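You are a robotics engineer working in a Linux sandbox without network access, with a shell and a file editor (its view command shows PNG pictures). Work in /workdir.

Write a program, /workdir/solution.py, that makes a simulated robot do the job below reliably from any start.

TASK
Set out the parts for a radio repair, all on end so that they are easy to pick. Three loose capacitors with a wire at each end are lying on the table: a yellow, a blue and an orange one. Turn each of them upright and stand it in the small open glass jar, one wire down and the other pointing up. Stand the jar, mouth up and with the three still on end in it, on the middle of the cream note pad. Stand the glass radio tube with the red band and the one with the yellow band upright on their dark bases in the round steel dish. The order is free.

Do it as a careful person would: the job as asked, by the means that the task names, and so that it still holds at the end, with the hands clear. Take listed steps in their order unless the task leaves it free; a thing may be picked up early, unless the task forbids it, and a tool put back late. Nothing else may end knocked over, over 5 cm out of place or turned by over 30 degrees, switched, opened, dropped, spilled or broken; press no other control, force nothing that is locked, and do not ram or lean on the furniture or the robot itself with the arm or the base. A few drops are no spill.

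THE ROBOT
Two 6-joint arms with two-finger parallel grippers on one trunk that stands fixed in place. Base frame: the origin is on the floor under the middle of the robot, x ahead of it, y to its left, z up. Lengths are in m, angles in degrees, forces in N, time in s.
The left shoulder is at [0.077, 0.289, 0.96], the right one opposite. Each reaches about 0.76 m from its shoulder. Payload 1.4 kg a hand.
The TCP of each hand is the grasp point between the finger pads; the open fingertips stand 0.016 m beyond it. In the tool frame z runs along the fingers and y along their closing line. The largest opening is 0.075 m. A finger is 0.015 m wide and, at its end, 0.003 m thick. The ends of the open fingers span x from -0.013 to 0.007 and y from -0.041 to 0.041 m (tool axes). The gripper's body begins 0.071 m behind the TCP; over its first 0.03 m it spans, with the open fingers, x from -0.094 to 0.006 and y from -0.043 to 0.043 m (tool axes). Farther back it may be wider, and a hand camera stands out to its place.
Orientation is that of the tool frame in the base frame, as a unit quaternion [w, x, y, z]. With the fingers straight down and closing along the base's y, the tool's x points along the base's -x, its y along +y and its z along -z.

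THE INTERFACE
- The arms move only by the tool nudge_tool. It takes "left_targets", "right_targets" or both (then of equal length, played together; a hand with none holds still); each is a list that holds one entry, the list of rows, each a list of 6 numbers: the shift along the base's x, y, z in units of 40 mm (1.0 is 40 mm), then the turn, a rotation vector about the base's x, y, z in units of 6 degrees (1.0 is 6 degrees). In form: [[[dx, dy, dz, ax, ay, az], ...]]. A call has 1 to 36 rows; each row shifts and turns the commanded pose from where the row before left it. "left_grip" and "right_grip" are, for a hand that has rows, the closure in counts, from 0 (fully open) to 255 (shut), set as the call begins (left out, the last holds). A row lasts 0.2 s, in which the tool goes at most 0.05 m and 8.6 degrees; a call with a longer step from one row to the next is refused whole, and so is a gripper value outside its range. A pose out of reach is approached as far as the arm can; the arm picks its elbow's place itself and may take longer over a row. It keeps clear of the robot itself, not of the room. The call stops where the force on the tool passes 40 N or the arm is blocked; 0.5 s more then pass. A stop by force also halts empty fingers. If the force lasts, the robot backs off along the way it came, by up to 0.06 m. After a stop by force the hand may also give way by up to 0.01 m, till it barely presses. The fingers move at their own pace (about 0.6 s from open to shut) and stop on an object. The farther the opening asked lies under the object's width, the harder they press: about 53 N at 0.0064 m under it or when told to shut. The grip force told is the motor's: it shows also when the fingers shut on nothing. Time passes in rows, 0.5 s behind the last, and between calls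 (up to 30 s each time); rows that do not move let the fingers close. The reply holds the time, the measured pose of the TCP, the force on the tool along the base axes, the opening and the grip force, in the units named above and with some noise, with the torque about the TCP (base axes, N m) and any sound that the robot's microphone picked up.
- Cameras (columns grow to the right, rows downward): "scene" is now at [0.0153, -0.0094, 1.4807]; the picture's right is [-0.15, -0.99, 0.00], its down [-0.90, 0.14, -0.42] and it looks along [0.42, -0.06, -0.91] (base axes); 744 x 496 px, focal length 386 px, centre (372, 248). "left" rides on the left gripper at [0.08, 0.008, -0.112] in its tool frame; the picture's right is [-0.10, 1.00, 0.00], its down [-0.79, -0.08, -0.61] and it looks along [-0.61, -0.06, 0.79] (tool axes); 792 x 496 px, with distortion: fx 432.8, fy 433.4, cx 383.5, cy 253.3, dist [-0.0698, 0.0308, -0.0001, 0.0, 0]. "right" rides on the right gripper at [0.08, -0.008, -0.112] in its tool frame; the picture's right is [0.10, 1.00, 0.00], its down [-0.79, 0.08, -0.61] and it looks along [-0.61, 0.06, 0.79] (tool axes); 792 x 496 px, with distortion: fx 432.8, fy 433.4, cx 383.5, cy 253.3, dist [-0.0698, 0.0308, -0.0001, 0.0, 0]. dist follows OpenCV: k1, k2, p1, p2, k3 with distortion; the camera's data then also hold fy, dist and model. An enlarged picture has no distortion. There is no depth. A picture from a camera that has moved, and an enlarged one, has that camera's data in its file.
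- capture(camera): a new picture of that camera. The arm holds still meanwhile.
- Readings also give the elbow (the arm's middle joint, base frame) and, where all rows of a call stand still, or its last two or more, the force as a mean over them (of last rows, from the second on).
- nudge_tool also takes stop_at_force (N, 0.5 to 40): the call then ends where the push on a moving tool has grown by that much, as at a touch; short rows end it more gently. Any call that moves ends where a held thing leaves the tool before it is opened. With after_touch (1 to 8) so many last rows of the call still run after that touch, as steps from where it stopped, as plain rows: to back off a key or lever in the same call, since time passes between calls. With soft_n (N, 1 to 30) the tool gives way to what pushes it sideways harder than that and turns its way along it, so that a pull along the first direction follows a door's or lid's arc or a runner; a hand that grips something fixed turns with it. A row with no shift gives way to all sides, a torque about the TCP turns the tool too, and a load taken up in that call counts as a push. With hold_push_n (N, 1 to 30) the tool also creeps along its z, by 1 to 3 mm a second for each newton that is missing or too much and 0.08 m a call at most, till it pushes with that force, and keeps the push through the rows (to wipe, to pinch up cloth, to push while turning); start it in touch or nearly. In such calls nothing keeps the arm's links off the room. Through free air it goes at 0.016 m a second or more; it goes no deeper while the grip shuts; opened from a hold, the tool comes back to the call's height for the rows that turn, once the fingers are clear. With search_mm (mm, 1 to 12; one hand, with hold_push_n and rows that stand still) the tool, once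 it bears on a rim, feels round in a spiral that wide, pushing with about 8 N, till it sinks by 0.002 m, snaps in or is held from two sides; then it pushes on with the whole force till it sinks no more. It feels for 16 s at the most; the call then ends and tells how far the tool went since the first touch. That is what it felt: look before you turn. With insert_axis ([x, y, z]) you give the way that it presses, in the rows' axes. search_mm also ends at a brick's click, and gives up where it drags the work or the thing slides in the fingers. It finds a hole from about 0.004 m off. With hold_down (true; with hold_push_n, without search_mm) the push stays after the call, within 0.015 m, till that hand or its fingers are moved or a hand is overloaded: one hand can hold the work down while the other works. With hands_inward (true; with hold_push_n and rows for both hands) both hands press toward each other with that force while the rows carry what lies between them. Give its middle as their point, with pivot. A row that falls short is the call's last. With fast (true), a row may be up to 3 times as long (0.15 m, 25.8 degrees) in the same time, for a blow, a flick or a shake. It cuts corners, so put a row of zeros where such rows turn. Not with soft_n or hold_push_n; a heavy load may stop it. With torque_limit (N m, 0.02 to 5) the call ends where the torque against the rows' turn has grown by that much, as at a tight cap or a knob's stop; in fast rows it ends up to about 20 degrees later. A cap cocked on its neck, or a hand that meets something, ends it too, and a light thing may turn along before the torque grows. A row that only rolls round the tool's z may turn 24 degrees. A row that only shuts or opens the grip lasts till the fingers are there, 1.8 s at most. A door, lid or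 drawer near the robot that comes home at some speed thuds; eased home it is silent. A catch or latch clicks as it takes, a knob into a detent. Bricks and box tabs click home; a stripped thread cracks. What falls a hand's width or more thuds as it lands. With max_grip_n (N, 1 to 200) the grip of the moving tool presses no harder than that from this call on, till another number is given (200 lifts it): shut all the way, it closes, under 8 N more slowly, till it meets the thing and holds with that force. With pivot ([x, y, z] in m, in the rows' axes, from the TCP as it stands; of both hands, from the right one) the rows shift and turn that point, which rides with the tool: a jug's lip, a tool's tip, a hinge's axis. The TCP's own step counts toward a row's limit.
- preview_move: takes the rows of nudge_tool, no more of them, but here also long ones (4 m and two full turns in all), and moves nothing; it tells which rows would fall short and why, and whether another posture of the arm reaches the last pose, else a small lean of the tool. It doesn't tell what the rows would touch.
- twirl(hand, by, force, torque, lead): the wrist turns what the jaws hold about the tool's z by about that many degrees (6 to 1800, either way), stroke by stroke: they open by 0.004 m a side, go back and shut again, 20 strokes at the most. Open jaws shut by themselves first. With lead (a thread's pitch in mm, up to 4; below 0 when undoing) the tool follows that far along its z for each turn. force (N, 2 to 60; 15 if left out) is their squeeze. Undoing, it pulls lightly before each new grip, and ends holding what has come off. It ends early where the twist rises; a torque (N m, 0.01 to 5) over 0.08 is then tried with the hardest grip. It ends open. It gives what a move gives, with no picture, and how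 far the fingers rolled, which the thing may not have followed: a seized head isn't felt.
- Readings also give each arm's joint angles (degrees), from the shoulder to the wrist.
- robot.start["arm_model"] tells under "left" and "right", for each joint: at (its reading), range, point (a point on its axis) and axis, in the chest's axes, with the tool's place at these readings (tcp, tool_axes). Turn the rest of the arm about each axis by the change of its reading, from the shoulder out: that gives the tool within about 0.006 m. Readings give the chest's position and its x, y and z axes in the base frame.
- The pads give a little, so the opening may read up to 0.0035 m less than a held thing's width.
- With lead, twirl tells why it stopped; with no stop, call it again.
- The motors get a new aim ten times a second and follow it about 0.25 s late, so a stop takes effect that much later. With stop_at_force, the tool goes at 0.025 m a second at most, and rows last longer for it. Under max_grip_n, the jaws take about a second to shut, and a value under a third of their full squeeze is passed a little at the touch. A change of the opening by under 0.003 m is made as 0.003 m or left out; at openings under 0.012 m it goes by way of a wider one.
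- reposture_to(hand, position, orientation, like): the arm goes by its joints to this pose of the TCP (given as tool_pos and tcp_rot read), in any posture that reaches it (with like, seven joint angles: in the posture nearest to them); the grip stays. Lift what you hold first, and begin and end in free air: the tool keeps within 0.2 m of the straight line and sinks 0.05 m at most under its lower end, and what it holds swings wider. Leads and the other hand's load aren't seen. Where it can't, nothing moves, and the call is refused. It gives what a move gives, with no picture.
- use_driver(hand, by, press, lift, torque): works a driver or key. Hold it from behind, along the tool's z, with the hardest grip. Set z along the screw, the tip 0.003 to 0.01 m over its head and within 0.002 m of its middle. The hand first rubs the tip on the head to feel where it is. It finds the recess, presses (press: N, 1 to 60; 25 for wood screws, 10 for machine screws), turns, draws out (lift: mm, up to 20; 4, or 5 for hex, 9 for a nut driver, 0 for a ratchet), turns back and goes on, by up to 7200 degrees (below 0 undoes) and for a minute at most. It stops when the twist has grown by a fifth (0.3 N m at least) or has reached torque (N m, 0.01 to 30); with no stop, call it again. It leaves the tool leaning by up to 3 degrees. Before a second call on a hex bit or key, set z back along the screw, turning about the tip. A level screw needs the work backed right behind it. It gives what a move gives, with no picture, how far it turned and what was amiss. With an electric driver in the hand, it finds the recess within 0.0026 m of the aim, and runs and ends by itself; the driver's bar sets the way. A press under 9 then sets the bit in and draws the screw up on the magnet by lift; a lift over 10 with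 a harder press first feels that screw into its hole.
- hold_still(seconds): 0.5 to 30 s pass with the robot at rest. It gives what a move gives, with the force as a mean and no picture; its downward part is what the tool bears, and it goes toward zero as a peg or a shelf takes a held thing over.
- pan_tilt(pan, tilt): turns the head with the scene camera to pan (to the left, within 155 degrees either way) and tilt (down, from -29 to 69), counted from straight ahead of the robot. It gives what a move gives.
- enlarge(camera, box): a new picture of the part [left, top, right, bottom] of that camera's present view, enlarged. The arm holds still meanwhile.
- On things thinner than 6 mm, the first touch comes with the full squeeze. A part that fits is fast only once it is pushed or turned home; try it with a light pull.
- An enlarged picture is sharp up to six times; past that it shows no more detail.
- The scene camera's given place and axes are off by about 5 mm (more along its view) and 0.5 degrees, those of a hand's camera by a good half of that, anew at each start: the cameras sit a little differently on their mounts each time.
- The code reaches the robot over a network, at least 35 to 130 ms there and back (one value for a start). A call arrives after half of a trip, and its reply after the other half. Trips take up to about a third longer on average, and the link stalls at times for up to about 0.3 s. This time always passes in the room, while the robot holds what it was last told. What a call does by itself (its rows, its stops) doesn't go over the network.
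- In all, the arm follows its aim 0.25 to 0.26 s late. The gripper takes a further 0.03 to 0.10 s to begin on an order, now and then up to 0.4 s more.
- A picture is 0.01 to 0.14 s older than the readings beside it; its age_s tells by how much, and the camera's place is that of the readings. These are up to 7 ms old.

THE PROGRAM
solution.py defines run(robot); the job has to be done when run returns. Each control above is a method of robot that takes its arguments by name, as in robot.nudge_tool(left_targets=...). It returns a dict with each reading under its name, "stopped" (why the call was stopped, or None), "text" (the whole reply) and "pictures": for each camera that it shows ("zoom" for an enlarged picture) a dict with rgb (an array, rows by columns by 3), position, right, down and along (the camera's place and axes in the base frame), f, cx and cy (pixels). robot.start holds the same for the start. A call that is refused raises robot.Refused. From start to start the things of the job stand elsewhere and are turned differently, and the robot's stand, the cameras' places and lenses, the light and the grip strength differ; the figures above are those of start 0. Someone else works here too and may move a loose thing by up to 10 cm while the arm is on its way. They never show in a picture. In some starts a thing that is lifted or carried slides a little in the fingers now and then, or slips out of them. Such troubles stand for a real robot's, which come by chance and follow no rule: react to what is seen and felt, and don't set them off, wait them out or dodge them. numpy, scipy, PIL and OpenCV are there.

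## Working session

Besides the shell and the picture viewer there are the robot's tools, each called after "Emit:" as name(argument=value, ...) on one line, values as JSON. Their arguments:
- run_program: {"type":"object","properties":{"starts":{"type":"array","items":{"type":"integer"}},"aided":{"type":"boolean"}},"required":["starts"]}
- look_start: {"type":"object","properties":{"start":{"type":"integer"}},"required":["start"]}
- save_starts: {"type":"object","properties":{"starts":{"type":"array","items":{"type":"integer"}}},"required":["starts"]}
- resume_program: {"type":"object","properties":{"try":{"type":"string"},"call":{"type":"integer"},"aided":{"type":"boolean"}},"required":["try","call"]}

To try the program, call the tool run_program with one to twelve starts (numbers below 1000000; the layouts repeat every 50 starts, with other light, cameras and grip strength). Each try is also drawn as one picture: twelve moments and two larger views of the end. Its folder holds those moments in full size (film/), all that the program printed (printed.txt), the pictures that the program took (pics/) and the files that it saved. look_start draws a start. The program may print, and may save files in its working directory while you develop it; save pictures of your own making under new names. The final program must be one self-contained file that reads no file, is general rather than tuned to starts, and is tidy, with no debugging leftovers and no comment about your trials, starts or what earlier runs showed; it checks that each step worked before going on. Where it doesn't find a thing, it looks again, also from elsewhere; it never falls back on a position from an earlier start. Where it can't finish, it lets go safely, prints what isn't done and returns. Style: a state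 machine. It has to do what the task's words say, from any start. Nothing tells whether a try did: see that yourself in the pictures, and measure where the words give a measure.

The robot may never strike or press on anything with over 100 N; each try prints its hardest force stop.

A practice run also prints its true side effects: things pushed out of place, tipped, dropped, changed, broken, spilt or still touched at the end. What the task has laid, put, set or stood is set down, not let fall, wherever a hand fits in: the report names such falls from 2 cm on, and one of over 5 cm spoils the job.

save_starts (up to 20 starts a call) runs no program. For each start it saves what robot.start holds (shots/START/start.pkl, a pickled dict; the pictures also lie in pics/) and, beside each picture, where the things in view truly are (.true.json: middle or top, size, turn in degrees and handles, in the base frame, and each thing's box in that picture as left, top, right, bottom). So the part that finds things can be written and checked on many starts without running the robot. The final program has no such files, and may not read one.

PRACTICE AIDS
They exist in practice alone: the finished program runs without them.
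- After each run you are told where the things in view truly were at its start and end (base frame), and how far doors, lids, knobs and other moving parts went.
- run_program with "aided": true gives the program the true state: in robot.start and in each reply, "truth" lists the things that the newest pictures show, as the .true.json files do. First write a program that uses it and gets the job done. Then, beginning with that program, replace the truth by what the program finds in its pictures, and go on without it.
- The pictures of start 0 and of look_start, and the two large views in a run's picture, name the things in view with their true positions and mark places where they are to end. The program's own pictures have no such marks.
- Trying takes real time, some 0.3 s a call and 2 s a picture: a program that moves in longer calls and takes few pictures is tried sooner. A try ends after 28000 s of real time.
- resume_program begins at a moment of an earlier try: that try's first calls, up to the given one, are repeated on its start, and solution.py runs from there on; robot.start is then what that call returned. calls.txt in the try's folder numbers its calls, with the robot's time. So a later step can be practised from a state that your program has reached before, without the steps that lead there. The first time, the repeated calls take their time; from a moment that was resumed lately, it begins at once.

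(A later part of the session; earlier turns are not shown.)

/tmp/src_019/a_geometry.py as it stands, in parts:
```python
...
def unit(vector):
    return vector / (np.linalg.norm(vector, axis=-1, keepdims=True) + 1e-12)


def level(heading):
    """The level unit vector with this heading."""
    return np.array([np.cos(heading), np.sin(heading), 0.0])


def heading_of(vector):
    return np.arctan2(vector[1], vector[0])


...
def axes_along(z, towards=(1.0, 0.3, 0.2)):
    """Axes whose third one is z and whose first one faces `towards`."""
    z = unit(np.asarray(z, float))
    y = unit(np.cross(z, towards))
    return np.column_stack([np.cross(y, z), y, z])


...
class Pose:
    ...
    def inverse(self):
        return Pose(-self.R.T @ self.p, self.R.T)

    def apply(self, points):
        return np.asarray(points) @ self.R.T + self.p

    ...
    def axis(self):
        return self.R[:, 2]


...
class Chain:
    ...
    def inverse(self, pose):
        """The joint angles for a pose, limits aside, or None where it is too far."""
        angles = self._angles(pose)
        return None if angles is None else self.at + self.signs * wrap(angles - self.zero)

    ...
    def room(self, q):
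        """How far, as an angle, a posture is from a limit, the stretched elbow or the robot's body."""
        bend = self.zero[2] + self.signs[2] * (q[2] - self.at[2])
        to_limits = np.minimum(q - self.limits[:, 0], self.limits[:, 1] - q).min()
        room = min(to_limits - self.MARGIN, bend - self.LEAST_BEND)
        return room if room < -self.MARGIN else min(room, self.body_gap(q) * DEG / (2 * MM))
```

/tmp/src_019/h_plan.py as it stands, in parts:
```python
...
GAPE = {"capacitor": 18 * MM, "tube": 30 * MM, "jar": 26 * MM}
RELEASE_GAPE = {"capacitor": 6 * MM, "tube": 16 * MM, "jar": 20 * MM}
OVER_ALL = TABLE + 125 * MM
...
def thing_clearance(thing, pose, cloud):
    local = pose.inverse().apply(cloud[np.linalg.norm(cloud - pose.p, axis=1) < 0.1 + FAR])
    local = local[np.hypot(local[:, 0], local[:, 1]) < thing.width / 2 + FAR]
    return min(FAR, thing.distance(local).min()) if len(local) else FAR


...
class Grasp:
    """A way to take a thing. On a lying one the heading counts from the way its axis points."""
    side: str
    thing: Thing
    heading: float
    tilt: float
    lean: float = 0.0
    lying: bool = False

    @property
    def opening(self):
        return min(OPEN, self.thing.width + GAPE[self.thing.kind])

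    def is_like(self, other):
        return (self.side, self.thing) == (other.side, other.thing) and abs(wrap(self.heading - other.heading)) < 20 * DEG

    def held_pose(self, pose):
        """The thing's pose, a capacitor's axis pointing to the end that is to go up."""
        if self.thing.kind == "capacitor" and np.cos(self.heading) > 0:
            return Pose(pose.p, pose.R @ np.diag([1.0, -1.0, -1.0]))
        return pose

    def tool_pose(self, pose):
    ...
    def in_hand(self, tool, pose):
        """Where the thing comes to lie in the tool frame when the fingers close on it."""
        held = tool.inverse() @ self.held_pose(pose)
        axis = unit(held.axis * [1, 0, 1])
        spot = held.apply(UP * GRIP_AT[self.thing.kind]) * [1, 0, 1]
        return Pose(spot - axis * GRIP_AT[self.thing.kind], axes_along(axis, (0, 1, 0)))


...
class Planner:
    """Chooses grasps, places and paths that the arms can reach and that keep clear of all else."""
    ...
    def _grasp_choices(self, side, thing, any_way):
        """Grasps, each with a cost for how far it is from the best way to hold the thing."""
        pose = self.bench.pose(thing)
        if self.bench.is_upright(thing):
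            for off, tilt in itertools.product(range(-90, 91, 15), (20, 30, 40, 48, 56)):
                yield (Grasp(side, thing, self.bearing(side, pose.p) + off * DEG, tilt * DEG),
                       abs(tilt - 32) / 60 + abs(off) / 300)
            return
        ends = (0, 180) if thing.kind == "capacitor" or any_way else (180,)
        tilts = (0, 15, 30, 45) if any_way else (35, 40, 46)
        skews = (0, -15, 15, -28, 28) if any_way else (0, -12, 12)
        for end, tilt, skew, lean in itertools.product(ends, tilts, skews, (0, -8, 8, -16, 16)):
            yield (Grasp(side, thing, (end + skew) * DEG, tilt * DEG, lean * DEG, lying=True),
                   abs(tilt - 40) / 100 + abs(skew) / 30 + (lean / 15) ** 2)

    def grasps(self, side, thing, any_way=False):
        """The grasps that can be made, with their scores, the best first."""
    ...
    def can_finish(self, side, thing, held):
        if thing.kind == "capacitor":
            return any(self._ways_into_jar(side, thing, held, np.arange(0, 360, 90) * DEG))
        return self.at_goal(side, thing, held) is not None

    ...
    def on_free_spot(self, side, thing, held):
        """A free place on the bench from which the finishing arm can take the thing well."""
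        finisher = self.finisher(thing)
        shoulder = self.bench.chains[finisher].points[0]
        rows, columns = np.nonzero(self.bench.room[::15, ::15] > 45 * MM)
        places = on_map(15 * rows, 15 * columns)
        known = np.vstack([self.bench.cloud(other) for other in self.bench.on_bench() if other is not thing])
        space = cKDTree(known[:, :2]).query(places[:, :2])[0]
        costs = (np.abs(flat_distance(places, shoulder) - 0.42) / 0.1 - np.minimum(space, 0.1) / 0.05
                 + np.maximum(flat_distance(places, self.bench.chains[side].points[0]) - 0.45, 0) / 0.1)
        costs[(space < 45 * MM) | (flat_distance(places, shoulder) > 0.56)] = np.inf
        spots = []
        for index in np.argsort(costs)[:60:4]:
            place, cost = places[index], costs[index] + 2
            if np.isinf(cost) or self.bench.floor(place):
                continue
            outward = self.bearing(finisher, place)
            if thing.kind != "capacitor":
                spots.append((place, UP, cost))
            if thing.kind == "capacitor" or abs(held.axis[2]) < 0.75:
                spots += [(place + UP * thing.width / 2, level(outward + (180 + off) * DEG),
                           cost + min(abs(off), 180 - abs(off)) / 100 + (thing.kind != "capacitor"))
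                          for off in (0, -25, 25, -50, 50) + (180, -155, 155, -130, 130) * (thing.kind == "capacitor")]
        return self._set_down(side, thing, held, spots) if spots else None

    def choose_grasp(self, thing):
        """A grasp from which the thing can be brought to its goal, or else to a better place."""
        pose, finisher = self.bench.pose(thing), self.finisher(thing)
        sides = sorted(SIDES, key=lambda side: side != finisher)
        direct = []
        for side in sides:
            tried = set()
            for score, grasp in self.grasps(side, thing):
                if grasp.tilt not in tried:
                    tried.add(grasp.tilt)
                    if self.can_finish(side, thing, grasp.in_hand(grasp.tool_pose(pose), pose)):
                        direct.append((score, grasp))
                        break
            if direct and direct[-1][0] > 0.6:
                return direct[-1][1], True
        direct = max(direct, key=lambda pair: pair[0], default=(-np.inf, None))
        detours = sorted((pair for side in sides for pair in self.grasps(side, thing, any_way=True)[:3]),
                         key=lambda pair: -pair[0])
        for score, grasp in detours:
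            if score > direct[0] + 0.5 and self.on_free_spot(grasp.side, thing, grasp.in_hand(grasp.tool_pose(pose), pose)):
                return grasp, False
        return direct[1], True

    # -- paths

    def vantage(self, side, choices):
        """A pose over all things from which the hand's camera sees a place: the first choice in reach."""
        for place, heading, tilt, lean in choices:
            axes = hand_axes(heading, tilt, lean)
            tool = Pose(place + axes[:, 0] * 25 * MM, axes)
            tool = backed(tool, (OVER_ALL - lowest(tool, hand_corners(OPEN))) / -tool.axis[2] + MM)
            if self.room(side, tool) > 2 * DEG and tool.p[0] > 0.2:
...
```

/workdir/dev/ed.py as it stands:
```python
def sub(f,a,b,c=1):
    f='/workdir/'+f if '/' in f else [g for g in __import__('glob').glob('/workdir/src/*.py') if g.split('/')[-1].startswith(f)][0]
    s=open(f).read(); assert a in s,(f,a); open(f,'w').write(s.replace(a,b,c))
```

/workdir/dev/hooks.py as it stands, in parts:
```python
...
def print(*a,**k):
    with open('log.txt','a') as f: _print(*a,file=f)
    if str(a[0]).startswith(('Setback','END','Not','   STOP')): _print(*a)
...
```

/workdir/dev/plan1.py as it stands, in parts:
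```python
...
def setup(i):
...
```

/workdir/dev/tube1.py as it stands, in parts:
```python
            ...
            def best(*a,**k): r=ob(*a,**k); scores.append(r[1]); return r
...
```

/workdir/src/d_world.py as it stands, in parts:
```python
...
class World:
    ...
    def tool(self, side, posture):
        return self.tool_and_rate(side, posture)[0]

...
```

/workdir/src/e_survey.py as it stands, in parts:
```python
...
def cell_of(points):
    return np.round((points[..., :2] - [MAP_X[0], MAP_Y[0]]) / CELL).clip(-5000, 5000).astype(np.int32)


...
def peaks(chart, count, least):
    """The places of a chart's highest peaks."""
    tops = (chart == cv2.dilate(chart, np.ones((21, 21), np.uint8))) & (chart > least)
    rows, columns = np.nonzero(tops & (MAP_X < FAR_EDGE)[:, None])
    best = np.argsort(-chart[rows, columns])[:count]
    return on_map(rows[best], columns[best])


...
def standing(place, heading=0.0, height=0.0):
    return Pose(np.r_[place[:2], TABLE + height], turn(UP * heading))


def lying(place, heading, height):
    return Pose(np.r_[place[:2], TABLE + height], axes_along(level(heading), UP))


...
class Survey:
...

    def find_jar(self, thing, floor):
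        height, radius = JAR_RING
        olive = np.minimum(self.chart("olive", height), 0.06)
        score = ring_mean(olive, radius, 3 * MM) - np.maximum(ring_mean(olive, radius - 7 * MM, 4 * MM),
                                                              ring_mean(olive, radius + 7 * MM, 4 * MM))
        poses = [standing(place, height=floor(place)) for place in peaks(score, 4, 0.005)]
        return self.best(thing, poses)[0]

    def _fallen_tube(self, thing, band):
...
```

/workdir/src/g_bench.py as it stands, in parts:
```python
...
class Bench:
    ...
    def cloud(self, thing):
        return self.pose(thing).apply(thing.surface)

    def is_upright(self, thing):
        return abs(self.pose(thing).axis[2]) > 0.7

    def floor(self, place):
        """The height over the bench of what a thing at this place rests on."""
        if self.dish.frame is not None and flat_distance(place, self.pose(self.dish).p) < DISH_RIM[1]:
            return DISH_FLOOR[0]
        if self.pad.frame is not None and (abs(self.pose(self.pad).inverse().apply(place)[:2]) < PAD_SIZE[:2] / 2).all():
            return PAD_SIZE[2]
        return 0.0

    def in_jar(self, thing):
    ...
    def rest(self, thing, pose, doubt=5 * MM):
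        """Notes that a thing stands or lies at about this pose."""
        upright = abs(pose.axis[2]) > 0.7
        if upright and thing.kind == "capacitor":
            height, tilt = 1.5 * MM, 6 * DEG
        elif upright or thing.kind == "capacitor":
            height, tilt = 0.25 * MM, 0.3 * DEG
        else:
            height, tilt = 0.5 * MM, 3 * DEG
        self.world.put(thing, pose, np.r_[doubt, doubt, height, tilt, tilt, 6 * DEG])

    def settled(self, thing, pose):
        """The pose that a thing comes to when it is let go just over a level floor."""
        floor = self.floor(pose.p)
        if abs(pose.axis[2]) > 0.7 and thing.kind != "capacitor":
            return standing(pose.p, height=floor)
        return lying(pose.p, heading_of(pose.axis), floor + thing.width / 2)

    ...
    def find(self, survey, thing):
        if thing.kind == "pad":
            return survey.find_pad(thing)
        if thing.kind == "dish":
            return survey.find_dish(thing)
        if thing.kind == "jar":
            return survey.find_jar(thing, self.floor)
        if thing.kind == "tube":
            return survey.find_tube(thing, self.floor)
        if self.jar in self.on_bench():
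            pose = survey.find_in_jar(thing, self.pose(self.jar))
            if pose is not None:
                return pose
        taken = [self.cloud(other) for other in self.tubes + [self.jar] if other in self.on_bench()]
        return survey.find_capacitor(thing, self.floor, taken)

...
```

```bash
cd /workdir && cat src/i*.py
```

```text
# ---------------------------------------------------------------- the job

class Job:
    """The state machine. Each state is a method that returns the next state, or None at the end.

    prepare -> survey -> calibrate -> survey -> choose -> approach -> take -> carry
    -> set_down or insert -> release -> survey -> ... -> finish

    A survey that misses a thing leads to search, and a Setback in any state leads to recover.
    """

    PARKED = np.array([0.24, 0.5, 1.0])
    ASIDE = np.array([0.42, 0.55, 0.92])
    HEAD = {"pan": 0, "tilt": 57}
    TRIAL_VIEWS = [(0, 10, 0), (60, 25, 0), (115, -40, 0), (0, 0, 15), (-60, 25, 0), (-115, -40, 0)]
    GRIP_FORCE = {"capacitor": 20, "tube": 20, "jar": 25}
    MOST_TRIES, MOST_SEARCHES, MOST_SETBACKS = 6, 4, 30

    def __init__(self, robot):
        self.robot = robot
        self.bench = Bench(robot)
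        self.world = self.bench.world
        self.planner = Planner(self.bench)
        self.arms = {side: Arm(robot, side, self.bench.chains[side], self.world) for side in SIDES}
        self.tries = {thing: 0 for thing in self.bench.things}
        self.calibrations = self.searches = self.setbacks = self.failed_placings = 0
        self.calibrated = self.direct = False
        self.arm = self.thing = self.grasp = self.taken_at = self.held_width = self.placing = self.target = None

    def run(self):
        state = self.prepare
        while state:
            try:
                state = state()
            except Setback as setback:
                print(f"Setback: {setback}.")
                self.setbacks += 1
                state = self.recover if self.setbacks < self.MOST_SETBACKS + 5 else self.finish

    # -- what the states share

    def travel(self, arm, goal, step=FAST, high=False):
        arm.follow(self.planner.path(arm, goal, high), step)

    def park(self, arm):
        sign = SIDES[arm.side]
        pose = Pose(self.PARKED * [1, sign, 1], hand_axes(40 * DEG * sign))
        if np.linalg.norm(arm.pose.p - pose.p) > 0.05:
            self.arm = arm
            self.travel(arm, pose, high=True)

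    def lift(self):
        if self.arm and self.arm.pose.p[2] < self.PARKED[2]:
            self.arm.follow(self.planner.climb(self.arm.side, self.arm.q)[1:4], CAREFUL)

    def expect(self, *things, glimpses=()):
        """Takes a picture with the working hand, which must show the things where they should be.

        The `glimpses` may be out of sight, but they must not be seen to be gone.
        """
        found, missed = self.bench.look(self.arm, things + glimpses)
        for thing in things + glimpses:
            if thing in missed or thing in things and thing not in found:
                raise Setback(f"the {thing.name} is not seen where it should be")

    def is_done(self, thing):
        bench, goal = self.bench, self.planner.goal_of(thing)
        if thing not in bench.on_bench() or goal.frame is None:
            return False
        if thing.kind == "capacitor":
            return bench.in_jar(thing)
        reach = 12 * MM if thing.kind == "jar" else 46 * MM
        return bench.pose(thing).axis[2] > 0.95 and flat_distance(bench.pose(thing).p, bench.pose(goal).p) < reach

    def undone(self):
        bench = self.bench
        order = bench.tubes + [bench.jar] + sorted(bench.capacitors, key=lambda thing: -thing.width)
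        return [thing for thing in order if not self.is_done(thing)]

    def plan_placing(self):
        """Chooses where the held thing goes; the target is kept relative to what it is put on."""
        bench, planner, side, thing = self.bench, self.planner, self.arm.side, self.thing
        self.placing = planner.at_goal(side, thing, bench.pose(thing)) if self.direct else None
        self.placing = self.placing or planner.on_free_spot(side, thing, bench.pose(thing))
        if self.placing is None:
            raise Setback(f"there is no way to set the {thing.name} down")
        self.target = (self.placing.tool @ bench.pose(thing)).shifted(-self.anchor())

    def anchor(self):
        return self.bench.pose(self.placing.base).p if self.placing.base else np.zeros(3)

    def aim(self, above=0.0):
        """The tool pose that holds the thing so far above its target, by the newest estimates."""
        return self.target.shifted(self.anchor() + self.placing.way * above) @ self.bench.pose(self.thing).inverse()

    # -- looking

    def prepare(self):
        self.robot.pan_tilt(**self.HEAD)
        return self.survey

    def survey(self):
        self.thing = None
        for arm in self.arms.values():
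            self.park(arm)
        changed = self.bench.survey()
        self.planner.failed_grasps = [grasp for grasp in self.planner.failed_grasps if grasp.thing not in changed]
        if not self.calibrated:
            self.calibrated = self.calibrations > (1 if changed else 0)
            if not self.calibrated:
                return self.calibrate
        if self.bench.lost() and self.searches < self.MOST_SEARCHES:
            return self.search
        return self.choose

    def calibrate(self):
        """Each hand looks at the things from several sides, which shows the errors of its arm."""
        bench, planner = self.bench, self.planner
        self.calibrations += 1
        middle = np.mean([bench.pose(thing).p for thing in bench.on_bench()] + [(0.45, 0.0, TABLE)], axis=0)
        for side, arm in self.arms.items():
            self.arm = arm
            self.world.forget_arm(side)
            bearing = planner.bearing(side, middle + [0, 0.1 * SIDES[side], 0])
            places = [np.r_[arm.chain.points[0][:2], TABLE] + level(bearing) * reach
                      for reach in (0.42, 0.38, 0.34, 0.3)]
            for count, (off, tilt, lean) in enumerate(self.TRIAL_VIEWS):
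                pose = planner.vantage(side, [(place, bearing + off * DEG, tilt * DEG, lean * DEG)
                                              for place in places])
                if pose is not None:
                    self.travel(arm, pose, high=True)
                    bench.look(arm, fingertips=count < 3)
            self.park(arm)
        return self.survey

    def search(self):
        """Looks for what the head camera does not find, with the hand cameras and from several places."""
        bench, planner = self.bench, self.planner
        self.searches += 1
        places = [bench.pose(thing).p for thing in (bench.jar, bench.dish) if thing.frame is not None]
        places += [np.array([x, y, TABLE]) for y in (0.4, 0.15, -0.15, -0.4) for x in (0.38, 0.52)]
        for place in places:
            self.arm = arm = self.arms["left" if place[1] > 0 else "right"]
            heading = planner.bearing(arm.side, place) + (0, 60, -60, 30)[self.searches % 4] * DEG
            pose = planner.vantage(arm.side, [(place - level(heading) * back, heading, tilt * DEG, 0.0)
                                              for back in (0.0, 0.05) for tilt in (0, 15, 30)])
            if pose is None:
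                continue
            for other in self.arms.values():
                if other is not arm:
                    self.park(other)
            arm.open_to(OPEN)
            self.travel(arm, pose, high=True)
            sighting = bench.hand_view(arm)
            sighting.match(bench.on_bench())
            bench.search(sighting, bench.lost())
            if not bench.lost():
                self.park(arm)
                return self.choose
        return self.survey

    def choose(self):
        """Takes up the first thing that is not done; one that has failed often waits for the others."""
        bench = self.bench
        if self.setbacks >= self.MOST_SETBACKS:
            return self.finish
        for thing in sorted(self.undone(), key=lambda thing: self.tries[thing] // 3):
            if self.tries[thing] >= self.MOST_TRIES or {thing, self.planner.goal_of(thing)} & set(bench.lost()):
                continue
            self.grasp, self.direct = self.planner.choose_grasp(thing)
            if self.grasp:
                self.tries[thing] += 1
                self.thing, self.arm = thing, self.arms[self.grasp.side]
                return self.approach
        return self.finish

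    # -- moving a thing

    def approach(self):
        arm, grasp, thing = self.arm, self.grasp, self.thing
        arm.open_to(grasp.opening)
        tool = grasp.tool_pose(self.bench.pose(thing))
        heading, bearing = heading_of(-tool.R[:, 0]), self.planner.bearing(arm.side, tool.p)
        vantage = self.planner.vantage(arm.side, [(tool.p, heading, grasp.tilt, grasp.lean)] + [
            (tool.p, way, tilt * DEG, 0.0) for way in (heading, bearing) for tilt in (15, 30, 45)])
        if vantage is not None:
            self.travel(arm, vantage, high=True)
            self.expect(thing)
        self.travel(arm, backed(grasp.tool_pose(self.bench.pose(thing)), BACK), 1.5 * CAREFUL)
        self.expect(thing)
        return self.take

    def take(self):
        arm, grasp, thing = self.arm, self.grasp, self.thing

        def aim():
            return grasp.tool_pose(self.bench.pose(thing))

        arm.settle_at(backed(aim(), BACK), within=4 * MM)
        if grasp.lying:
            arm.line_to(aim().shifted(UP * 10 * MM), CAREFUL)
            self.expect(thing)
            arm.settle_at(aim().shifted(UP * 6 * MM), GENTLE)
            arm.touch_down(aim())
        else:
            arm.line_to(aim(), CAREFUL)
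            self.expect(thing)
            arm.settle_at(aim(), GENTLE, within=2.5 * MM)
        return self.grip

    def grip(self):
        """Shuts the fingers; where a fingertip catches on the bench, once more a little higher."""
        arm, thing = self.arm, self.thing
        for higher in (False, True):
            if higher:
                arm.line_to(arm.pose.shifted(UP * 2 * MM), GENTLE)
            self.taken_at = arm.pose
            arm.grip(self.GRIP_FORCE[thing.kind])
            if arm.width < thing.width + 3 * MM:
                break
        if not -5 * MM < arm.width - thing.width < 3 * MM:
            raise Setback(f"the fingers did not close on the {thing.name}")
        held = self.grasp.in_hand(self.taken_at, self.bench.pose(thing))
        for rider in self.bench.riders(thing):
            rider.frame = None
        self.world.put(thing, held, np.r_[MM, 0.5 * MM, MM, DEG, DEG, DEG], holder=arm.side)
        self.held_width, self.failed_placings, self.planner.blocked_ways = arm.width, 0, []
        arm.line_to(arm.pose.shifted(UP * 25 * MM), CAREFUL)
        self.expect(thing)
        return self.carry

    def carry(self):
        self.plan_placing()
        hover, base = self.aim(self.placing.rise), self.placing.base
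        if base is self.bench.jar:
            hover = self.planner.beside(self.arm.side, hover)
        self.travel(self.arm, hover, 1.5 * CAREFUL)
        self.expect(self.thing, *filter(None, [base]))
        if base is not self.bench.jar:
            return self.set_down
        self.bench.look_into_jar(self.arm)
        return self.insert

    def set_down(self):
        arm, thing = self.arm, self.thing
        arm.settle_at(self.aim(self.placing.rise), within=4 * MM)
        arm.line_to(self.aim(10 * MM), CAREFUL)
        self.expect(thing)
        arm.settle_at(self.aim(6 * MM), GENTLE, within=5 * MM)
        arm.touch_down(self.aim())
        if arm.pose.p[2] - self.aim().p[2] > (6 + self.failed_placings) * MM:
            raise Setback(f"the {thing.name} came down on something")
        return self.release

    def insert(self):
        """Lowers a capacitor into the jar along its own axis, in short steps."""
        arm, thing, bench = self.arm, self.thing, self.bench
        self.plan_placing()
        if self.placing.base is not bench.jar:
            return self.carry
        self.travel(arm, self.aim(self.placing.rise), CAREFUL)
        self.expect(thing, glimpses=(bench.pad,))
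        arm.settle_at(self.aim(self.placing.rise - 4 * MM), GENTLE)
        for above in MM * np.array([48, 37, 26, 16, 8, 1.5]):
            if not (arm.feel_to(self.aim(above)) or above < 20 * MM and self.ease_past_rim(above)):
                self.planner.blocked_ways.append(self.placing)
                raise Setback(f"the {thing.name} met something on its way into the jar")
            if 10 * MM < above < 30 * MM:
                self.expect(thing, glimpses=(bench.pad,))
        held, azimuth = self.aim() @ bench.pose(thing), heading_of(self.placing.way)
        slot = leaning(thing, bench.pose(bench.jar), azimuth, gap=LAST_RIM_GAP)
        to_rim = slot.p + slot.axis * (held.p[2] - slot.p[2]) - held.p
        arm.line_to(self.aim().shifted(level(azimuth) * np.clip(to_rim @ level(azimuth), 0, 6 * MM)), GENTLE)
        return self.release

    def ease_past_rim(self, above):
        """Lifts a capacitor's body off the jar's rim and lowers it nearer to the middle."""
        self.target = self.target.shifted(-level(heading_of(self.placing.way)) * 4 * MM)
        self.arm.line_to(self.aim(above + 14 * MM), GENTLE)
        self.arm.settle_at(self.aim(above + 12 * MM), GENTLE)
        return self.arm.feel_to(self.aim(above))

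    def release(self):
        arm, thing, bench = self.arm, self.thing, self.bench
        pose = arm.pose @ bench.pose(thing)
        arm.open_to(min(OPEN, thing.width + RELEASE_GAPE[thing.kind]))
        if self.placing.base is not bench.jar:
            bench.rest(thing, bench.settled(thing, pose), 2 * MM)
            arm.line_to(backed(arm.pose, BACK), CAREFUL)
            bench.look(arm)
            return self.survey
        bench.rest(thing, leaning(thing, bench.pose(bench.jar), heading_of(pose.axis)))
        arm.line_to(arm.pose.shifted(self.placing.way * 58 * MM), CAREFUL / 2)
        self.travel(arm, self.planner.beside(arm.side, arm.pose.shifted(-UP * 25 * MM)))
        bench.look_into_jar(arm)
        return self.survey

    # -- when something goes wrong

    def recover(self):
        thing = self.thing
        if thing is None:
            self.lift()
            return self.survey
        if not thing.holder:
            self.planner.failed_grasps.append(self.grasp)
            return self.withdraw
        self.arm.grip(self.GRIP_FORCE[thing.kind])
        if self.arm.width < thing.width / 3:
            thing.holder = thing.frame = None
            return self.withdraw
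        if abs(self.arm.width - self.held_width) > 3 * MM:
            self.taken_at = None
            return self.put_back
        self.failed_placings += 1
        self.direct &= self.failed_placings < 4
        return self.look_anew if self.failed_placings < 6 and self.setbacks < self.MOST_SETBACKS else self.put_back

    def withdraw(self):
        """Frees the empty hand from whatever is between its fingers."""
        arm, thing, self.thing = self.arm, self.thing, None
        if arm.width < self.grasp.opening - 5 * MM:
            arm.open_to(min(self.grasp.opening, max(arm.width, thing.width) + RELEASE_GAPE[thing.kind]))
        arm.line_to(backed(arm.pose, 15 * MM).shifted(UP * 25 * MM), CAREFUL)
        return self.survey

    def look_anew(self):
        """Carries the held thing aside, so that the head camera sees where it is to go."""
        arm, bench, sign = self.arm, self.bench, SIDES[self.arm.side]
        held = arm.pose @ bench.pose(self.thing)
        sunk = TABLE + OVER_JAR - lowest(held, self.thing.surface)
        if self.thing.kind == "capacitor" and held.axis[2] > 0.9 and sunk > 0:
            arm.line_to(arm.pose.shifted(held.axis * sunk), CAREFUL / 2)
        self.travel(arm, Pose(self.ASIDE * [1, sign, 1], hand_axes(30 * DEG * sign, self.grasp.tilt)), 1.5 * CAREFUL)
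        bench.survey(arms_away=False)
        self.direct &= self.planner.goal_of(self.thing).frame is not None
        return self.carry

    def put_back(self):
        """Lowers the held thing by feel where it was taken or, failing that, where the hand is."""
        arm, taken_at, self.taken_at = self.arm, self.taken_at, None
        if taken_at:
            self.travel(arm, taken_at.shifted(UP * 25 * MM), 1.5 * CAREFUL)
        with suppress(Setback):
            arm.touch_down(arm.pose, reach=arm.pose.p[2] - TABLE + 15 * MM)
        self.thing.holder = self.thing.frame = None
        return self.withdraw

    def finish(self):
        for thing in self.undone():
            print(f"Not done: the {thing.name} is not in its place.")


def run(robot):
    Job(robot).run()
```

```bash
cd /workdir && cat dev/plan1.py; ls runs | tail -12; ls runs/020* | head -30
```

```text
exec(open('/workdir/dev/lib.py').read())
import json
class Fake:
    def __init__(s,i):
        s.start=pickle.load(open(f'shots/{i}/start.pkl','rb')); s.T={}
        for c in('scene','left','right'):
            s.T.update({t['name']:t for t in json.load(open(f'shots/{i}/pics/000_{c}.true.json'))['things']})
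def setup(i):
    r=Fake(i); b=Bench(r)
    dflt={'note pad':(.45,.3),'dish':(.45,-.33)}
    for t in b.things:
        if TN[t.name] in r.T: b.rest(t,true_pose(t,r.T))
        elif t.name in dflt: b.rest(t,standing(np.array(dflt[t.name])))
    pts=[]
    for n,t in r.T.items():
        if n not in TN.values() and 'centre' in t and 'size' in t:
            sz=np.array(t['size']); sz[0]=.03 if sz[0]==.093 else sz[0]
            pts.append(Pose(np.array(t['centre']),turn(UP*t['yaw']*DEG)).apply(box(np.linspace(-.5,.5,9),np.linspace(-.5,.5,5),(.5,))*sz))
    b.clutter=np.vstack(pts); free=np.ones((len(MAP_X),len(MAP_Y)),np.uint8); c=cell_of(b.clutter); c=c[(c[:,0]<len(MAP_X))]; free[c[:,0],c[:,1]]=0
    edge=r.T['jar lid']['centre'][0]-.33 if 'jar lid' in r.T else .32
    free[MAP_X<edge+.018]=0; free[MAP_X>.7]=0; b.room=cv2.distanceTransform(free,cv2.DIST_L2,3)*CELL
    return r,b
if __name__=='__main__':
  for i in range(int(sys.argv[1]),int(sys.argv[2])):
    r,b=setup(i); pl=Planner(b); o=[]; t0=time.time()
    for th in b.tubes+[b.jar]+[b.capacitors[k] for k in(1,0,2)]:
        if th.frame is None or pl.goal_of(th).frame is None: o.append('?'); continue
        for k in range(3):
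            g,direct=pl.choose_grasp(th)
            if g is None: o.append('FAIL '+th.name+str(np.round(b.pose(th).p[:2],2).tolist())); break
            pose=b.pose(th); held=g.in_hand(g.tool_pose(pose),pose); P=(pl.at_goal if direct else pl.on_free_spot)(g.side,th,held)
            sc=[s for s,x in pl.grasps(g.side,th,not direct) if x==g][0]
            o.append('%s%s%s t%d l%d %.1f/%.1f'%('' if direct else 'MOVE ',th.colour[0],g.side[0].upper(),g.tilt/DEG,g.lean/DEG,sc,P.score))
            new=P.tool@held
            class A: side=g.side; width=g.opening
            def go(a,z,**k):
                A.q=b.world.joints_for(g.side,a); A.pose=a
                try: pl.path(A,z,**k)
                except Setback as e: o[-1]+=' NOPATH'+str(np.round(z.p,2).tolist())
            sg=SIDES[g.side]; park=Pose(Job.PARKED*[1,sg,1],hand_axes(40*DEG*sg)); tp=g.tool_pose(pose)
            go(park,backed(tp,BACK)); b.world.put(th,held,np.ones(6)*1e-3,holder=g.side); A.width=th.width
            hov=P.tool.shifted(P.way*P.rise); hov=pl.beside(g.side,hov) if P.base is b.jar else hov
            go(tp.shifted(UP*.025),hov); aside=Pose(Job.ASIDE*[1,sg,1],hand_axes(30*DEG*sg,g.tilt)); go(hov,aside); b.rest(th,new); go(hov if P.base is b.jar else backed(P.tool,BACK),park,high=True)
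            if direct and th.kind=='capacitor':
                tip=new.apply(-UP*WIRE_END); drop=tip[2]-b.pose(b.jar).p[2]-JAR_FLOOR; o[-1]+=' d%.0f h%d'%(drop*1e3,heading_of(P.tool.axis)/DEG); ax=unit(UP+unit(new.axis*[1,1,0])*.19); new=Pose(tip-UP*drop+ax*WIRE_END,axes_along(ax))
            b.rest(th,new)
            if direct: break
    print(i,' | '.join(o),'%.0fs'%(time.time()-t0),flush=True)
019_start0
019_start2
019_start26
019_start28
019_start29
019_start3
020_start54
020_start56
020_start58
020_start63
020_start78
020_start79
runs/020_start54:
calls.pkl
calls.txt
film
film.png
log.txt
ov
pics
printed.txt
solution.py

runs/020_start56:
calls.pkl
calls.txt
film
film.png
log.txt
ov
pics
printed.txt
solution.py
st

runs/020_start58:
calls.pkl
calls.txt
film
film.png
log.txt
ov
```

```bash
cd /workdir && export OMP_NUM_THREADS=1 OPENBLAS_NUM_THREADS=1 && cat > dev/ly1.py <<'E'
# how often a tube lying anywhere on the bench gets a grasp
exec(open('/workdir/dev/plan1.py').read().split("if __name__")[0])
rng=np.random.default_rng(0); res=[]
for i in range(int(sys.argv[1]),int(sys.argv[2])):
    r,b=setup(i); pl=Planner(b); o=[]
    if b.dish.frame is None or b.tubes[0].frame is None: continue
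    th=b.tubes[0]; p0=b.pose(th).p; d=b.pose(b.dish).p
    n=0
    while n<6:
        at=p0+(d-p0)*rng.uniform(0,1)+np.r_[rng.normal(0,.05,2),0]; h=rng.uniform(0,6.28)
        fl=b.floor(at+level(h)*.04)
        pose=lying(at,h,fl+th.width/2)
        cl=pl.cloud(None,[th,b.pad]); cl=cl[cl[:,2]>TABLE+fl+.003]
        if thing_clearance(th,pose,cl)<0 or b.room[tuple(cell_of(at+level(h)*.04).clip(0,600)*[1,0]+cell_of(at+level(h)*.04)*[0,1])]==0: continue
        n+=1; b.rest(th,pose); t0=time.time(); g,direct=pl.choose_grasp(th)
        o.append('%s%s(%.0f)'%('D' if fl else '','FAIL%s h%d gap%.0f'%(np.round(at[:2],2),h/DEG,thing_clearance(th,pose,cl)*1e3) if g is None else 'ok' if direct else 'detour',time.time()-t0)); res.append(g is not None)
    print(i,*o,flush=True)
print(np.mean(res))
E
timeout 550 python3 dev/ly1.py 0 10
```

```text
0 FAIL[ 0.5 -0.3] h0 gap1(0) DFAIL[ 0.5 -0.4] h63 gap5(0) ok(1) ok(1) ok(1) FAIL[ 0.6 -0.2] h86 gap21(0)
1 detour(1) detour(1) detour(1) detour(1) Dok(1) FAIL[ 0.5 -0.3] h310 gap7(0)
2 DFAIL[ 0.5 -0.3] h349 gap19(0) DFAIL[ 0.5 -0.4] h83 gap4(0) DFAIL[ 0.5 -0.3] h193 gap3(0) ok(1) FAIL[ 0.5 -0.2] h23 gap18(0) ok(1)
3 FAIL[ 0.6 -0.3] h305 gap22(0) FAIL[ 0.6 -0.1] h15 gap30(0) ok(0) Dok(1) FAIL[ 0.6 -0.3] h333 gap1(0) ok(1)
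4 FAIL[ 0.5 -0.3] h351 gap21(0) detour(0) FAIL[ 0.5 -0.3] h314 gap30(0) FAIL[ 0.5 -0.2] h329 gap3(0) ok(1) FAIL[ 0.5 -0.4] h65 gap30(0)
5 FAIL[ 0.4 -0.4] h292 gap30(0) detour(1) ok(1) detour(0) detour(1) detour(1)
6 ok(1) FAIL[ 0.5 -0.2] h44 gap3(0) Dok(1) ok(1) ok(1) ok(1)
7 ok(1) detour(1) detour(1) ok(1) detour(1) FAIL[ 0.5 -0.2] h38 gap12(0)
8 detour(1) ok(1) detour(0) detour(0) ok(1) detour(0)
9 FAIL[ 0.6 -0.3] h81 gap24(0) Dok(1) detour(0) Dok(1) detour(0) FAIL[ 0.6 -0.2] h56 gap22(0)
0.6666666666666666
```

```bash
cd /workdir && export OMP_NUM_THREADS=1 OPENBLAS_NUM_THREADS=1 && rm -rf /tmp/src_020 && cp -r src /tmp/src_020 && (timeout 500 python3 dev/plan1.py 0 30 > /tmp/plan_before.txt 2>&1 &) ; sleep 2; cat > /tmp/e.py <<'E'
exec(open('/workdir/dev/ed.py').read())
sub('h','''    lying: bool = False

    @property
    def opening(self):
        return min(OPEN, self.thing.width + GAPE[self.thing.kind])
''','''    lying: bool = False
    tight: bool = False

    @property
    def opening(self):
        return min(OPEN, self.thing.width + (TIGHT_GAPE if self.tight else GAPE[self.thing.kind]))
''')
sub('h','RELEASE_GAPE = {','TIGHT_GAPE = 12 * MM\nRELEASE_GAPE = {')
sub('h','''        skews = (0, -15, 15, -28, 28) if any_way else (0, -12, 12)
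        for end, tilt, skew, lean in itertools.product(ends, tilts, skews, (0, -8, 8, -16, 16)):
            yield (Grasp(side, thing, (end + skew) * DEG, tilt * DEG, lean * DEG, lying=True),
                   abs(tilt - 40) / 100 + abs(skew) / 30 + (lean / 15) ** 2)
''','''        skews = (0, -15, 15, -28, 28) if any_way else (0, -12, 12)
        for end, tilt, skew, lean, tight in itertools.product(ends, tilts, skews, (0, -8, 8, -16, 16), {False, any_way}):
            yield (Grasp(side, thing, (end + skew) * DEG, tilt * DEG, lean * DEG, lying=True, tight=tight),
                   abs(tilt - 40) / 100 + abs(skew) / 30 + (lean / 15) ** 2 + tight)
''')
sub('h','''                spots += [(place + UP * thing.width / 2, level(outward + (180 + off) * DEG),
                           cost + min(abs(off), 180 - abs(off)) / 100 + (thing.kind != "capacitor"))
                          for off in (0, -25, 25, -50, 50) + (180, -155, 155, -130, 130) * (thing.kind == "capacitor")]
''','''                for off in range(-180, 180, 30):
                    askew = min(abs(off), 180 - abs(off)) if thing.kind == "capacitor" else 100 + 2 * abs(off)
                    spots.append((place + UP * thing.width / 2, -level(outward + off * DEG), cost + askew / 100))
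''')
s=open('/workdir/src/h_plan.py').read()
a=s.index('    def choose_grasp'); b=s.index('    # -- paths')
s=s[:a]+'''    def _detour(self, thing, least):
        """The best grasp, of those that score over `least`, by which to bring a thing to a free spot."""
        pose, kinds = self.bench.pose(thing), {}
        for side in SIDES:
            for score, grasp in self.grasps(side, thing, any_way=True):
                if score > least:
                    kinds.setdefault((side, grasp.tilt, np.cos(grasp.heading) > 0), (score, grasp))
        rated = []
        for score, grasp in kinds.values():
            placing = self.on_free_spot(grasp.side, thing, grasp.in_hand(grasp.tool_pose(pose), pose))
            if placing:
                rated.append((2 * score + placing.score, grasp))
        return max(rated, key=lambda pair: pair[0], default=(None, None))[1]

    def choose_grasp(self, thing):
        """A grasp, or None, and whether it brings the thing to its goal or only to a better place."""
        pose, finisher = self.bench.pose(thing), self.finisher(thing)
        top, direct = -np.inf, None
        for side in sorted(SIDES, key=lambda side: side != finisher):
            tried = set()
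            for score, grasp in self.grasps(side, thing):
                if score > top and grasp.tilt not in tried:
                    tried.add(grasp.tilt)
                    if self.can_finish(side, thing, grasp.in_hand(grasp.tool_pose(pose), pose)):
                        top, direct = score, grasp
            if top > 0.6:
                return direct, True
        detour = self._detour(thing, top + 0.5)
        return (detour, False) if detour else (direct, True)

'''+s[b:]
open('/workdir/src/h_plan.py','w').write(s)
E
python3 /tmp/e.py && timeout 560 python3 dev/ly1.py 0 10
```

```text
0 detour(1) Ddetour(2) ok(0) ok(1) ok(1) detour(2)
1 detour(2) detour(3) detour(3) detour(3) Dok(1) detour(1)
2 Ddetour(1) Ddetour(2) Ddetour(2) ok(0) detour(1) ok(1)
3 detour(0) detour(1) ok(0) Dok(1) detour(1) ok(0)
4 detour(1) detour(1) detour(2) detour(1) ok(1) detour(2)
5 detour(2) detour(3) ok(1) detour(1) detour(3) detour(3)
6 ok(1) detour(1) Dok(1) ok(1) ok(1) ok(1)
7 ok(1) detour(2) detour(3) ok(1) detour(2) detour(1)
8 detour(3) ok(1) detour(2) detour(1) ok(1) detour(2)
9 detour(1) Dok(1) detour(1) Dok(1) detour(2) detour(1)
1.0
```

```bash
cd /workdir && export OMP_NUM_THREADS=1 OPENBLAS_NUM_THREADS=1 && python3 - <<'E'
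s=open('dev/ly1.py').read()
a=s.index("        n+=1;"); b=s.index("    print(i,")
s=s[:a]+'''        n+=1; b.rest(th,pose); t0=time.time(); seq=''
        for k in range(5):
            g,direct=pl.choose_grasp(th)
            if g is None: seq+='FAIL'; break
            seq+=g.side[0]+'t'*g.tight
            if direct: break
            ps=b.pose(th); held=g.in_hand(g.tool_pose(ps),ps); P=pl.on_free_spot(g.side,th,held); b.rest(th,b.settled(th,P.tool@held)); seq+='^' if b.is_upright(th) else '_'
        o.append(seq); res.append(g is not None and direct)
'''+s[b:]
open('dev/ly1.py','w').write(s)
E
(timeout 560 python3 dev/plan1.py 0 30 > /tmp/plan_after.txt 2>&1 &); timeout 560 python3 dev/ly1.py 0 16; sleep 20; wc -l /tmp/plan_*.txt; diff /tmp/plan_before.txt /tmp/plan_after.txt | grep -c MOVE; grep -c FAIL /tmp/plan_*.txt; grep -c NOPATH /tmp/plan_*.txt; for f in before after; do grep -o 'MOVE [a-z][LR] t[0-9]* l[-0-9]* [-0-9./]*' /tmp/plan_$f.txt | tr '\n' ';'; echo; done
```

```text
0 r_r r_r r r r r_r
1 r_r_r l_r l_r l_r r r_r
2 r_r rt_r rt^r r r_r_r r
3 rt_r_r r_r_r r r r_r_r r
4 r_r r_r_r r_r_r r_r_r r r_r
5 r_r r_r r r_r l_r r^r
6 r r_r_r r r r r
7 r r_r_r r_r_r r r_r_r r_r_r
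8 l^r r r_r r_r r rt^r
9 r_r_r r r_r r r_r_r r_r_r
10 r r_r_r r r_r_r r_r r
11 r_r r r_r r r_r r_r
12 r rt_r r_r r_r r_r r_r_r
13 r_r_r r_r_r r r r_r r^r
14 rt_r r_r_r r r_r r r
15 l_r r l^r r FAIL r^r
0.9895833333333334
  30 /tmp/plan_after.txt
  30 /tmp/plan_before.txt
  60 total
10
/tmp/plan_after.txt:0
/tmp/plan_before.txt:0
/tmp/plan_after.txt:0
/tmp/plan_before.txt:0
MOVE oR t45 l0 1.6/1.3;MOVE oR t45 l0 1.6/1.0;MOVE oR t29 l0 1.6/1.1;MOVE oR t45 l0 1.6/0.7;MOVE bL t0 l0 1.3/1.5;
MOVE oR t45 l0 1.6/1.3;MOVE oR t45 l0 1.6/1.0;MOVE oR t29 l0 1.6/1.1;MOVE oR t29 l0 1.6/0.9;MOVE bL t14 l0 1.3/1.7;
```

```bash
cd /workdir && export OMP_NUM_THREADS=1 OPENBLAS_NUM_THREADS=1 && cat dev/surv1.py && grep -n -i "jar" runs/020_start56/log.txt | sed -n 1,200p | grep -n -i -E "lets go|Setback|survey|MISSED" | cut -c1-200 | head -30
```

```text
# first head survey of each run: scores and errors of what is found
import sys
exec(open('/workdir/dev/tube1.py').read().split("if __name__")[0])
S={}
for run in sys.argv[1:]:
    if not glob.glob(run+'/st/*.pkl'): continue
    heads=[x for x in views(run) if x[3] is None]
    for (n,b,p,side,width,white,T) in (heads[0],heads[-1]):
        for o in b.things: o.frame=o.holder=None
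        sg=sighting(b,p,side,width,white); ob=Survey.best; last={}
        def best(s,th,*a,**k):
            r=ob(s,th,*a,**k)
            if not k and r[0] is not None: last[th]=max(last.get(th,0),r[1])
            return r
        Survey.best=best; t0=time.time(); b.search(sg,b.things); Survey.best=ob
        for th in b.things:
            key=(th.name,'first' if n<9 else 'last')
            if th.frame is None: print(run,n,'lost',th.name); continue
            c=np.array(T[TN[th.name]]['centre']); e=np.linalg.norm((b.pose(th).p-c)[:2])*1e3
            if e>20 or th.kind=='tube' and not b.is_upright(th): print(run,n,'WRONG',th.name,e)
            S.setdefault(key,[]).append(last[th])
for k,v in sorted(S.items()): print(k,np.round(np.percentile(v,[0,10,50]),2).tolist())
print(time.time()-t0)
1:2:   5 survey changed ['cB', 'cO', 'cY', 'jar', 'tR', 'tY', 'pad', 'dish'] lost [] cB(7.7 8.8 -0.0) cO(8.4 5.6 -0.0) cY(9.5 7.3 0.0) jar(6.6 6.4 -0.0) tR(8.3 5.9 -0.0) tY(9.7 5.5 0.0) pad(7.0 9.4 0.
14:47:   82 look l found  MISSED jar jar(-30.7 -73.4 -0.6) dish(8.2 3.8 0.1)
15:48:Setback: the jar is not seen where it should be.
16:51:   86 survey changed ['jar'] lost [] jar(6.6 5.9 -0.0)
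22:60:Not a fault: test lets go of jar at [437.3 333.2 784.9] call 98
23:66:   106 survey changed ['jar'] lost ['jar'] 
26:73:   117 look l found cB,cY,pad MISSED jar jar(9.9 7.0 -4.3) pad(5.5 8.7 0.1)
27:74:Setback: the jar is not seen where it should be.
28:80:   126 look l found cB,cO,pad MISSED jar cO(8.3 4.0 0.7) pad(5.8 8.5 0.1)
30:84:   135 look l found cB,pad,cO MISSED jar cO(9.6 4.8 1.3 tilt 90/6) pad(5.8 8.3 0.1)
67:156:Setback: the yellow capacitor met something on its way into the jar.
76:179:Setback: the yellow capacitor met something on its way into the jar.
88:204:   289 look l found cO,cY,pad MISSED jar jar(8.8 6.3 -3.3) jar(8.8 6.3 -3.3)
89:205:Setback: the jar is not seen where it should be.
92:215:   302 look l found cO,cY,pad MISSED jar jar(8.9 6.4 -3.3) jar(8.9 6.4 -3.3)
93:216:Setback: the jar is not seen where it should be.
```

```bash
cd /workdir && export OMP_NUM_THREADS=1 OPENBLAS_NUM_THREADS=1 && cat > /tmp/e.py <<'E'
exec(open('/workdir/dev/ed.py').read())
sub('e','''    def find_jar(self, thing, floor):''','''    def find_jar(self, thing, stood):''')
sub('e','''        poses = [standing(place, height=floor(place)) for place in peaks(score, 4, 0.005)]
        return self.best(thing, poses)[0]
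''','''        return self.best(thing, [stood(thing, place) for place in peaks(score, 4, 0.005)])[0]
''')
sub('g','survey.find_jar(thing, self.floor)','survey.find_jar(thing, self.stood)')
sub('g','''        if self.pad.frame is not None and (abs(self.pose(self.pad).inverse().apply(place)[:2]) < PAD_SIZE[:2] / 2).all():
            return PAD_SIZE[2]
        return 0.0
''','''        return 0.0 if self.off_pad(place).any() else PAD_SIZE[2]

    def stood(self, thing, place):
        """The pose of a thing that stands at a place; it tilts if only its foot's side is on the pad."""
        away, foot = self.off_pad(place), thing.profile[0, 1]
        if not 0 < np.linalg.norm(away) < foot:
            return standing(place, height=self.floor(place))
        slope = PAD_SIZE[2] / (np.linalg.norm(away) + foot)
        return Pose(standing(place, height=slope * foot).p, axes_along(UP + unit(away) * slope))
''')
sub('g','''    def floor(self, place):''','''    def off_pad(self, place):
        """The shortest level way from the note pad to a place."""
        if self.pad.frame is None:
            return np.ones(3)
        pad = self.pose(self.pad)
        local = pad.inverse().apply(place) * [1, 1, 0]
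        return pad.R @ (local - np.clip(local, -PAD_SIZE / 2, PAD_SIZE / 2))

    def floor(self, place):''')
sub('g','''        upright = abs(pose.axis[2]) > 0.7
        if upright and thing.kind == "capacitor":
            height, tilt = 1.5 * MM, 6 * DEG
        elif upright or thing.kind == "capacitor":
            height, tilt = 0.25 * MM, 0.3 * DEG
        else:
            height, tilt = 0.5 * MM, 3 * DEG
''','''        if thing.kind == "capacitor" and abs(pose.axis[2]) > 0.7:
            height, tilt = 1.5 * MM, 6 * DEG
        elif thing.kind == "capacitor" or pose.axis[2] > 0.999:
            height, tilt = 0.25 * MM, 0.3 * DEG
        else:
            height, tilt = 0.5 * MM, 3 * DEG
''')
sub('g','''            return standing(pose.p, height=floor)
        return lying(pose.p, heading_of(pose.axis), floor + thing.width / 2)''','''            return self.stood(thing, pose.p)
        return lying(pose.p, heading_of(pose.axis), self.floor(pose.p) + thing.width / 2)''')
sub('g','''        floor = self.floor(pose.p)
        if abs''','''        if abs''')
E
python3 /tmp/e.py; cat dev/tube1.py | head -30; grep -n "jar" runs/020_start56/printed.txt | tail -5 | cut -c1-250
```

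```text
exec(open('/workdir/dev/jar1.py').read().split('def errs')[0])
import json,os
def views(run):
    log=pickle.load(open(run+'/calls.pkl','rb')); files=[f for f in sorted(glob.glob(run+'/pics/*.json')) if '/000_' not in f]
    b,_,_=load(sorted(glob.glob(run+'/st/*.pkl'))[0]); k=0; W={}; tile=None; T={}; wh={}
    for n,nm,_,rep in log:
        for s in SIDES: W[s]=rep.get(s+'_width',W.get(s))
        if nm not in('capture','enlarge'): continue
        p=json.load(open(files[k])); p['rgb']=cv2.imread(files[k][:-4]+'png')[...,::-1]; side=files[k].split('_')[-1][:-5]; k+=1
        if len(wh.setdefault(side,[]))<5: wh[side].append(p)
        Tn={t['name']:t for t in rep.get('truth') or []}
        if side=='zoom':
            if tile is None: tile=p; T=Tn; continue
            p,tile,side=stitched(tile,p),None,None; Tn={**T,**Tn}
        yield n,b,p,side,W.get(side),white_of(wh[side or 'zoom']),Tn
def sighting(b,p,side,width,white):
    v=View(p,white)
    if side: v.side,v.width,v.posture=side,width,Posture(b.chains[side].inverse(v.camera@b.mounts[side].inverse()))
    return Sighting(b.world,v)
if __name__=='__main__':
  ims=[]; t0=time.time()
  for run in sys.argv[1:]:
    count=0; seen=None
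    for n,b,p,side,width,white,T in views(run):
        for th in b.tubes:
            t=T.get(TN[th.name])
            if not t or (t['tilt']>0 or t['centre'][2]>.808 or n%3 if os.environ.get('UPR') else t['tilt']<80 or not .76<t['centre'][2]<.795): continue
            for o in b.things: o.frame=None
            if TN['dish'] in T: b.rest(b.dish,true_pose(b.dish,T))
            sg=sighting(b,p,side,width,white); u=sg.view.project(sg.camera.inverse().apply(np.array(t['centre'])))
8:Setback: the yellow capacitor met something on its way into the jar.
9:Setback: the jar is not seen where it should be.
11:Setback: the jar is not seen where it should be.
13:Not done: the jar is not in its place.
14:END jar-pad [ -4 -82  27] caps [-3 -5 45]/106 [ 7  5 46]/105 [ 13 -10  51]/94 tubes [58 67 -5]/90 [26 -1 40]/0
```

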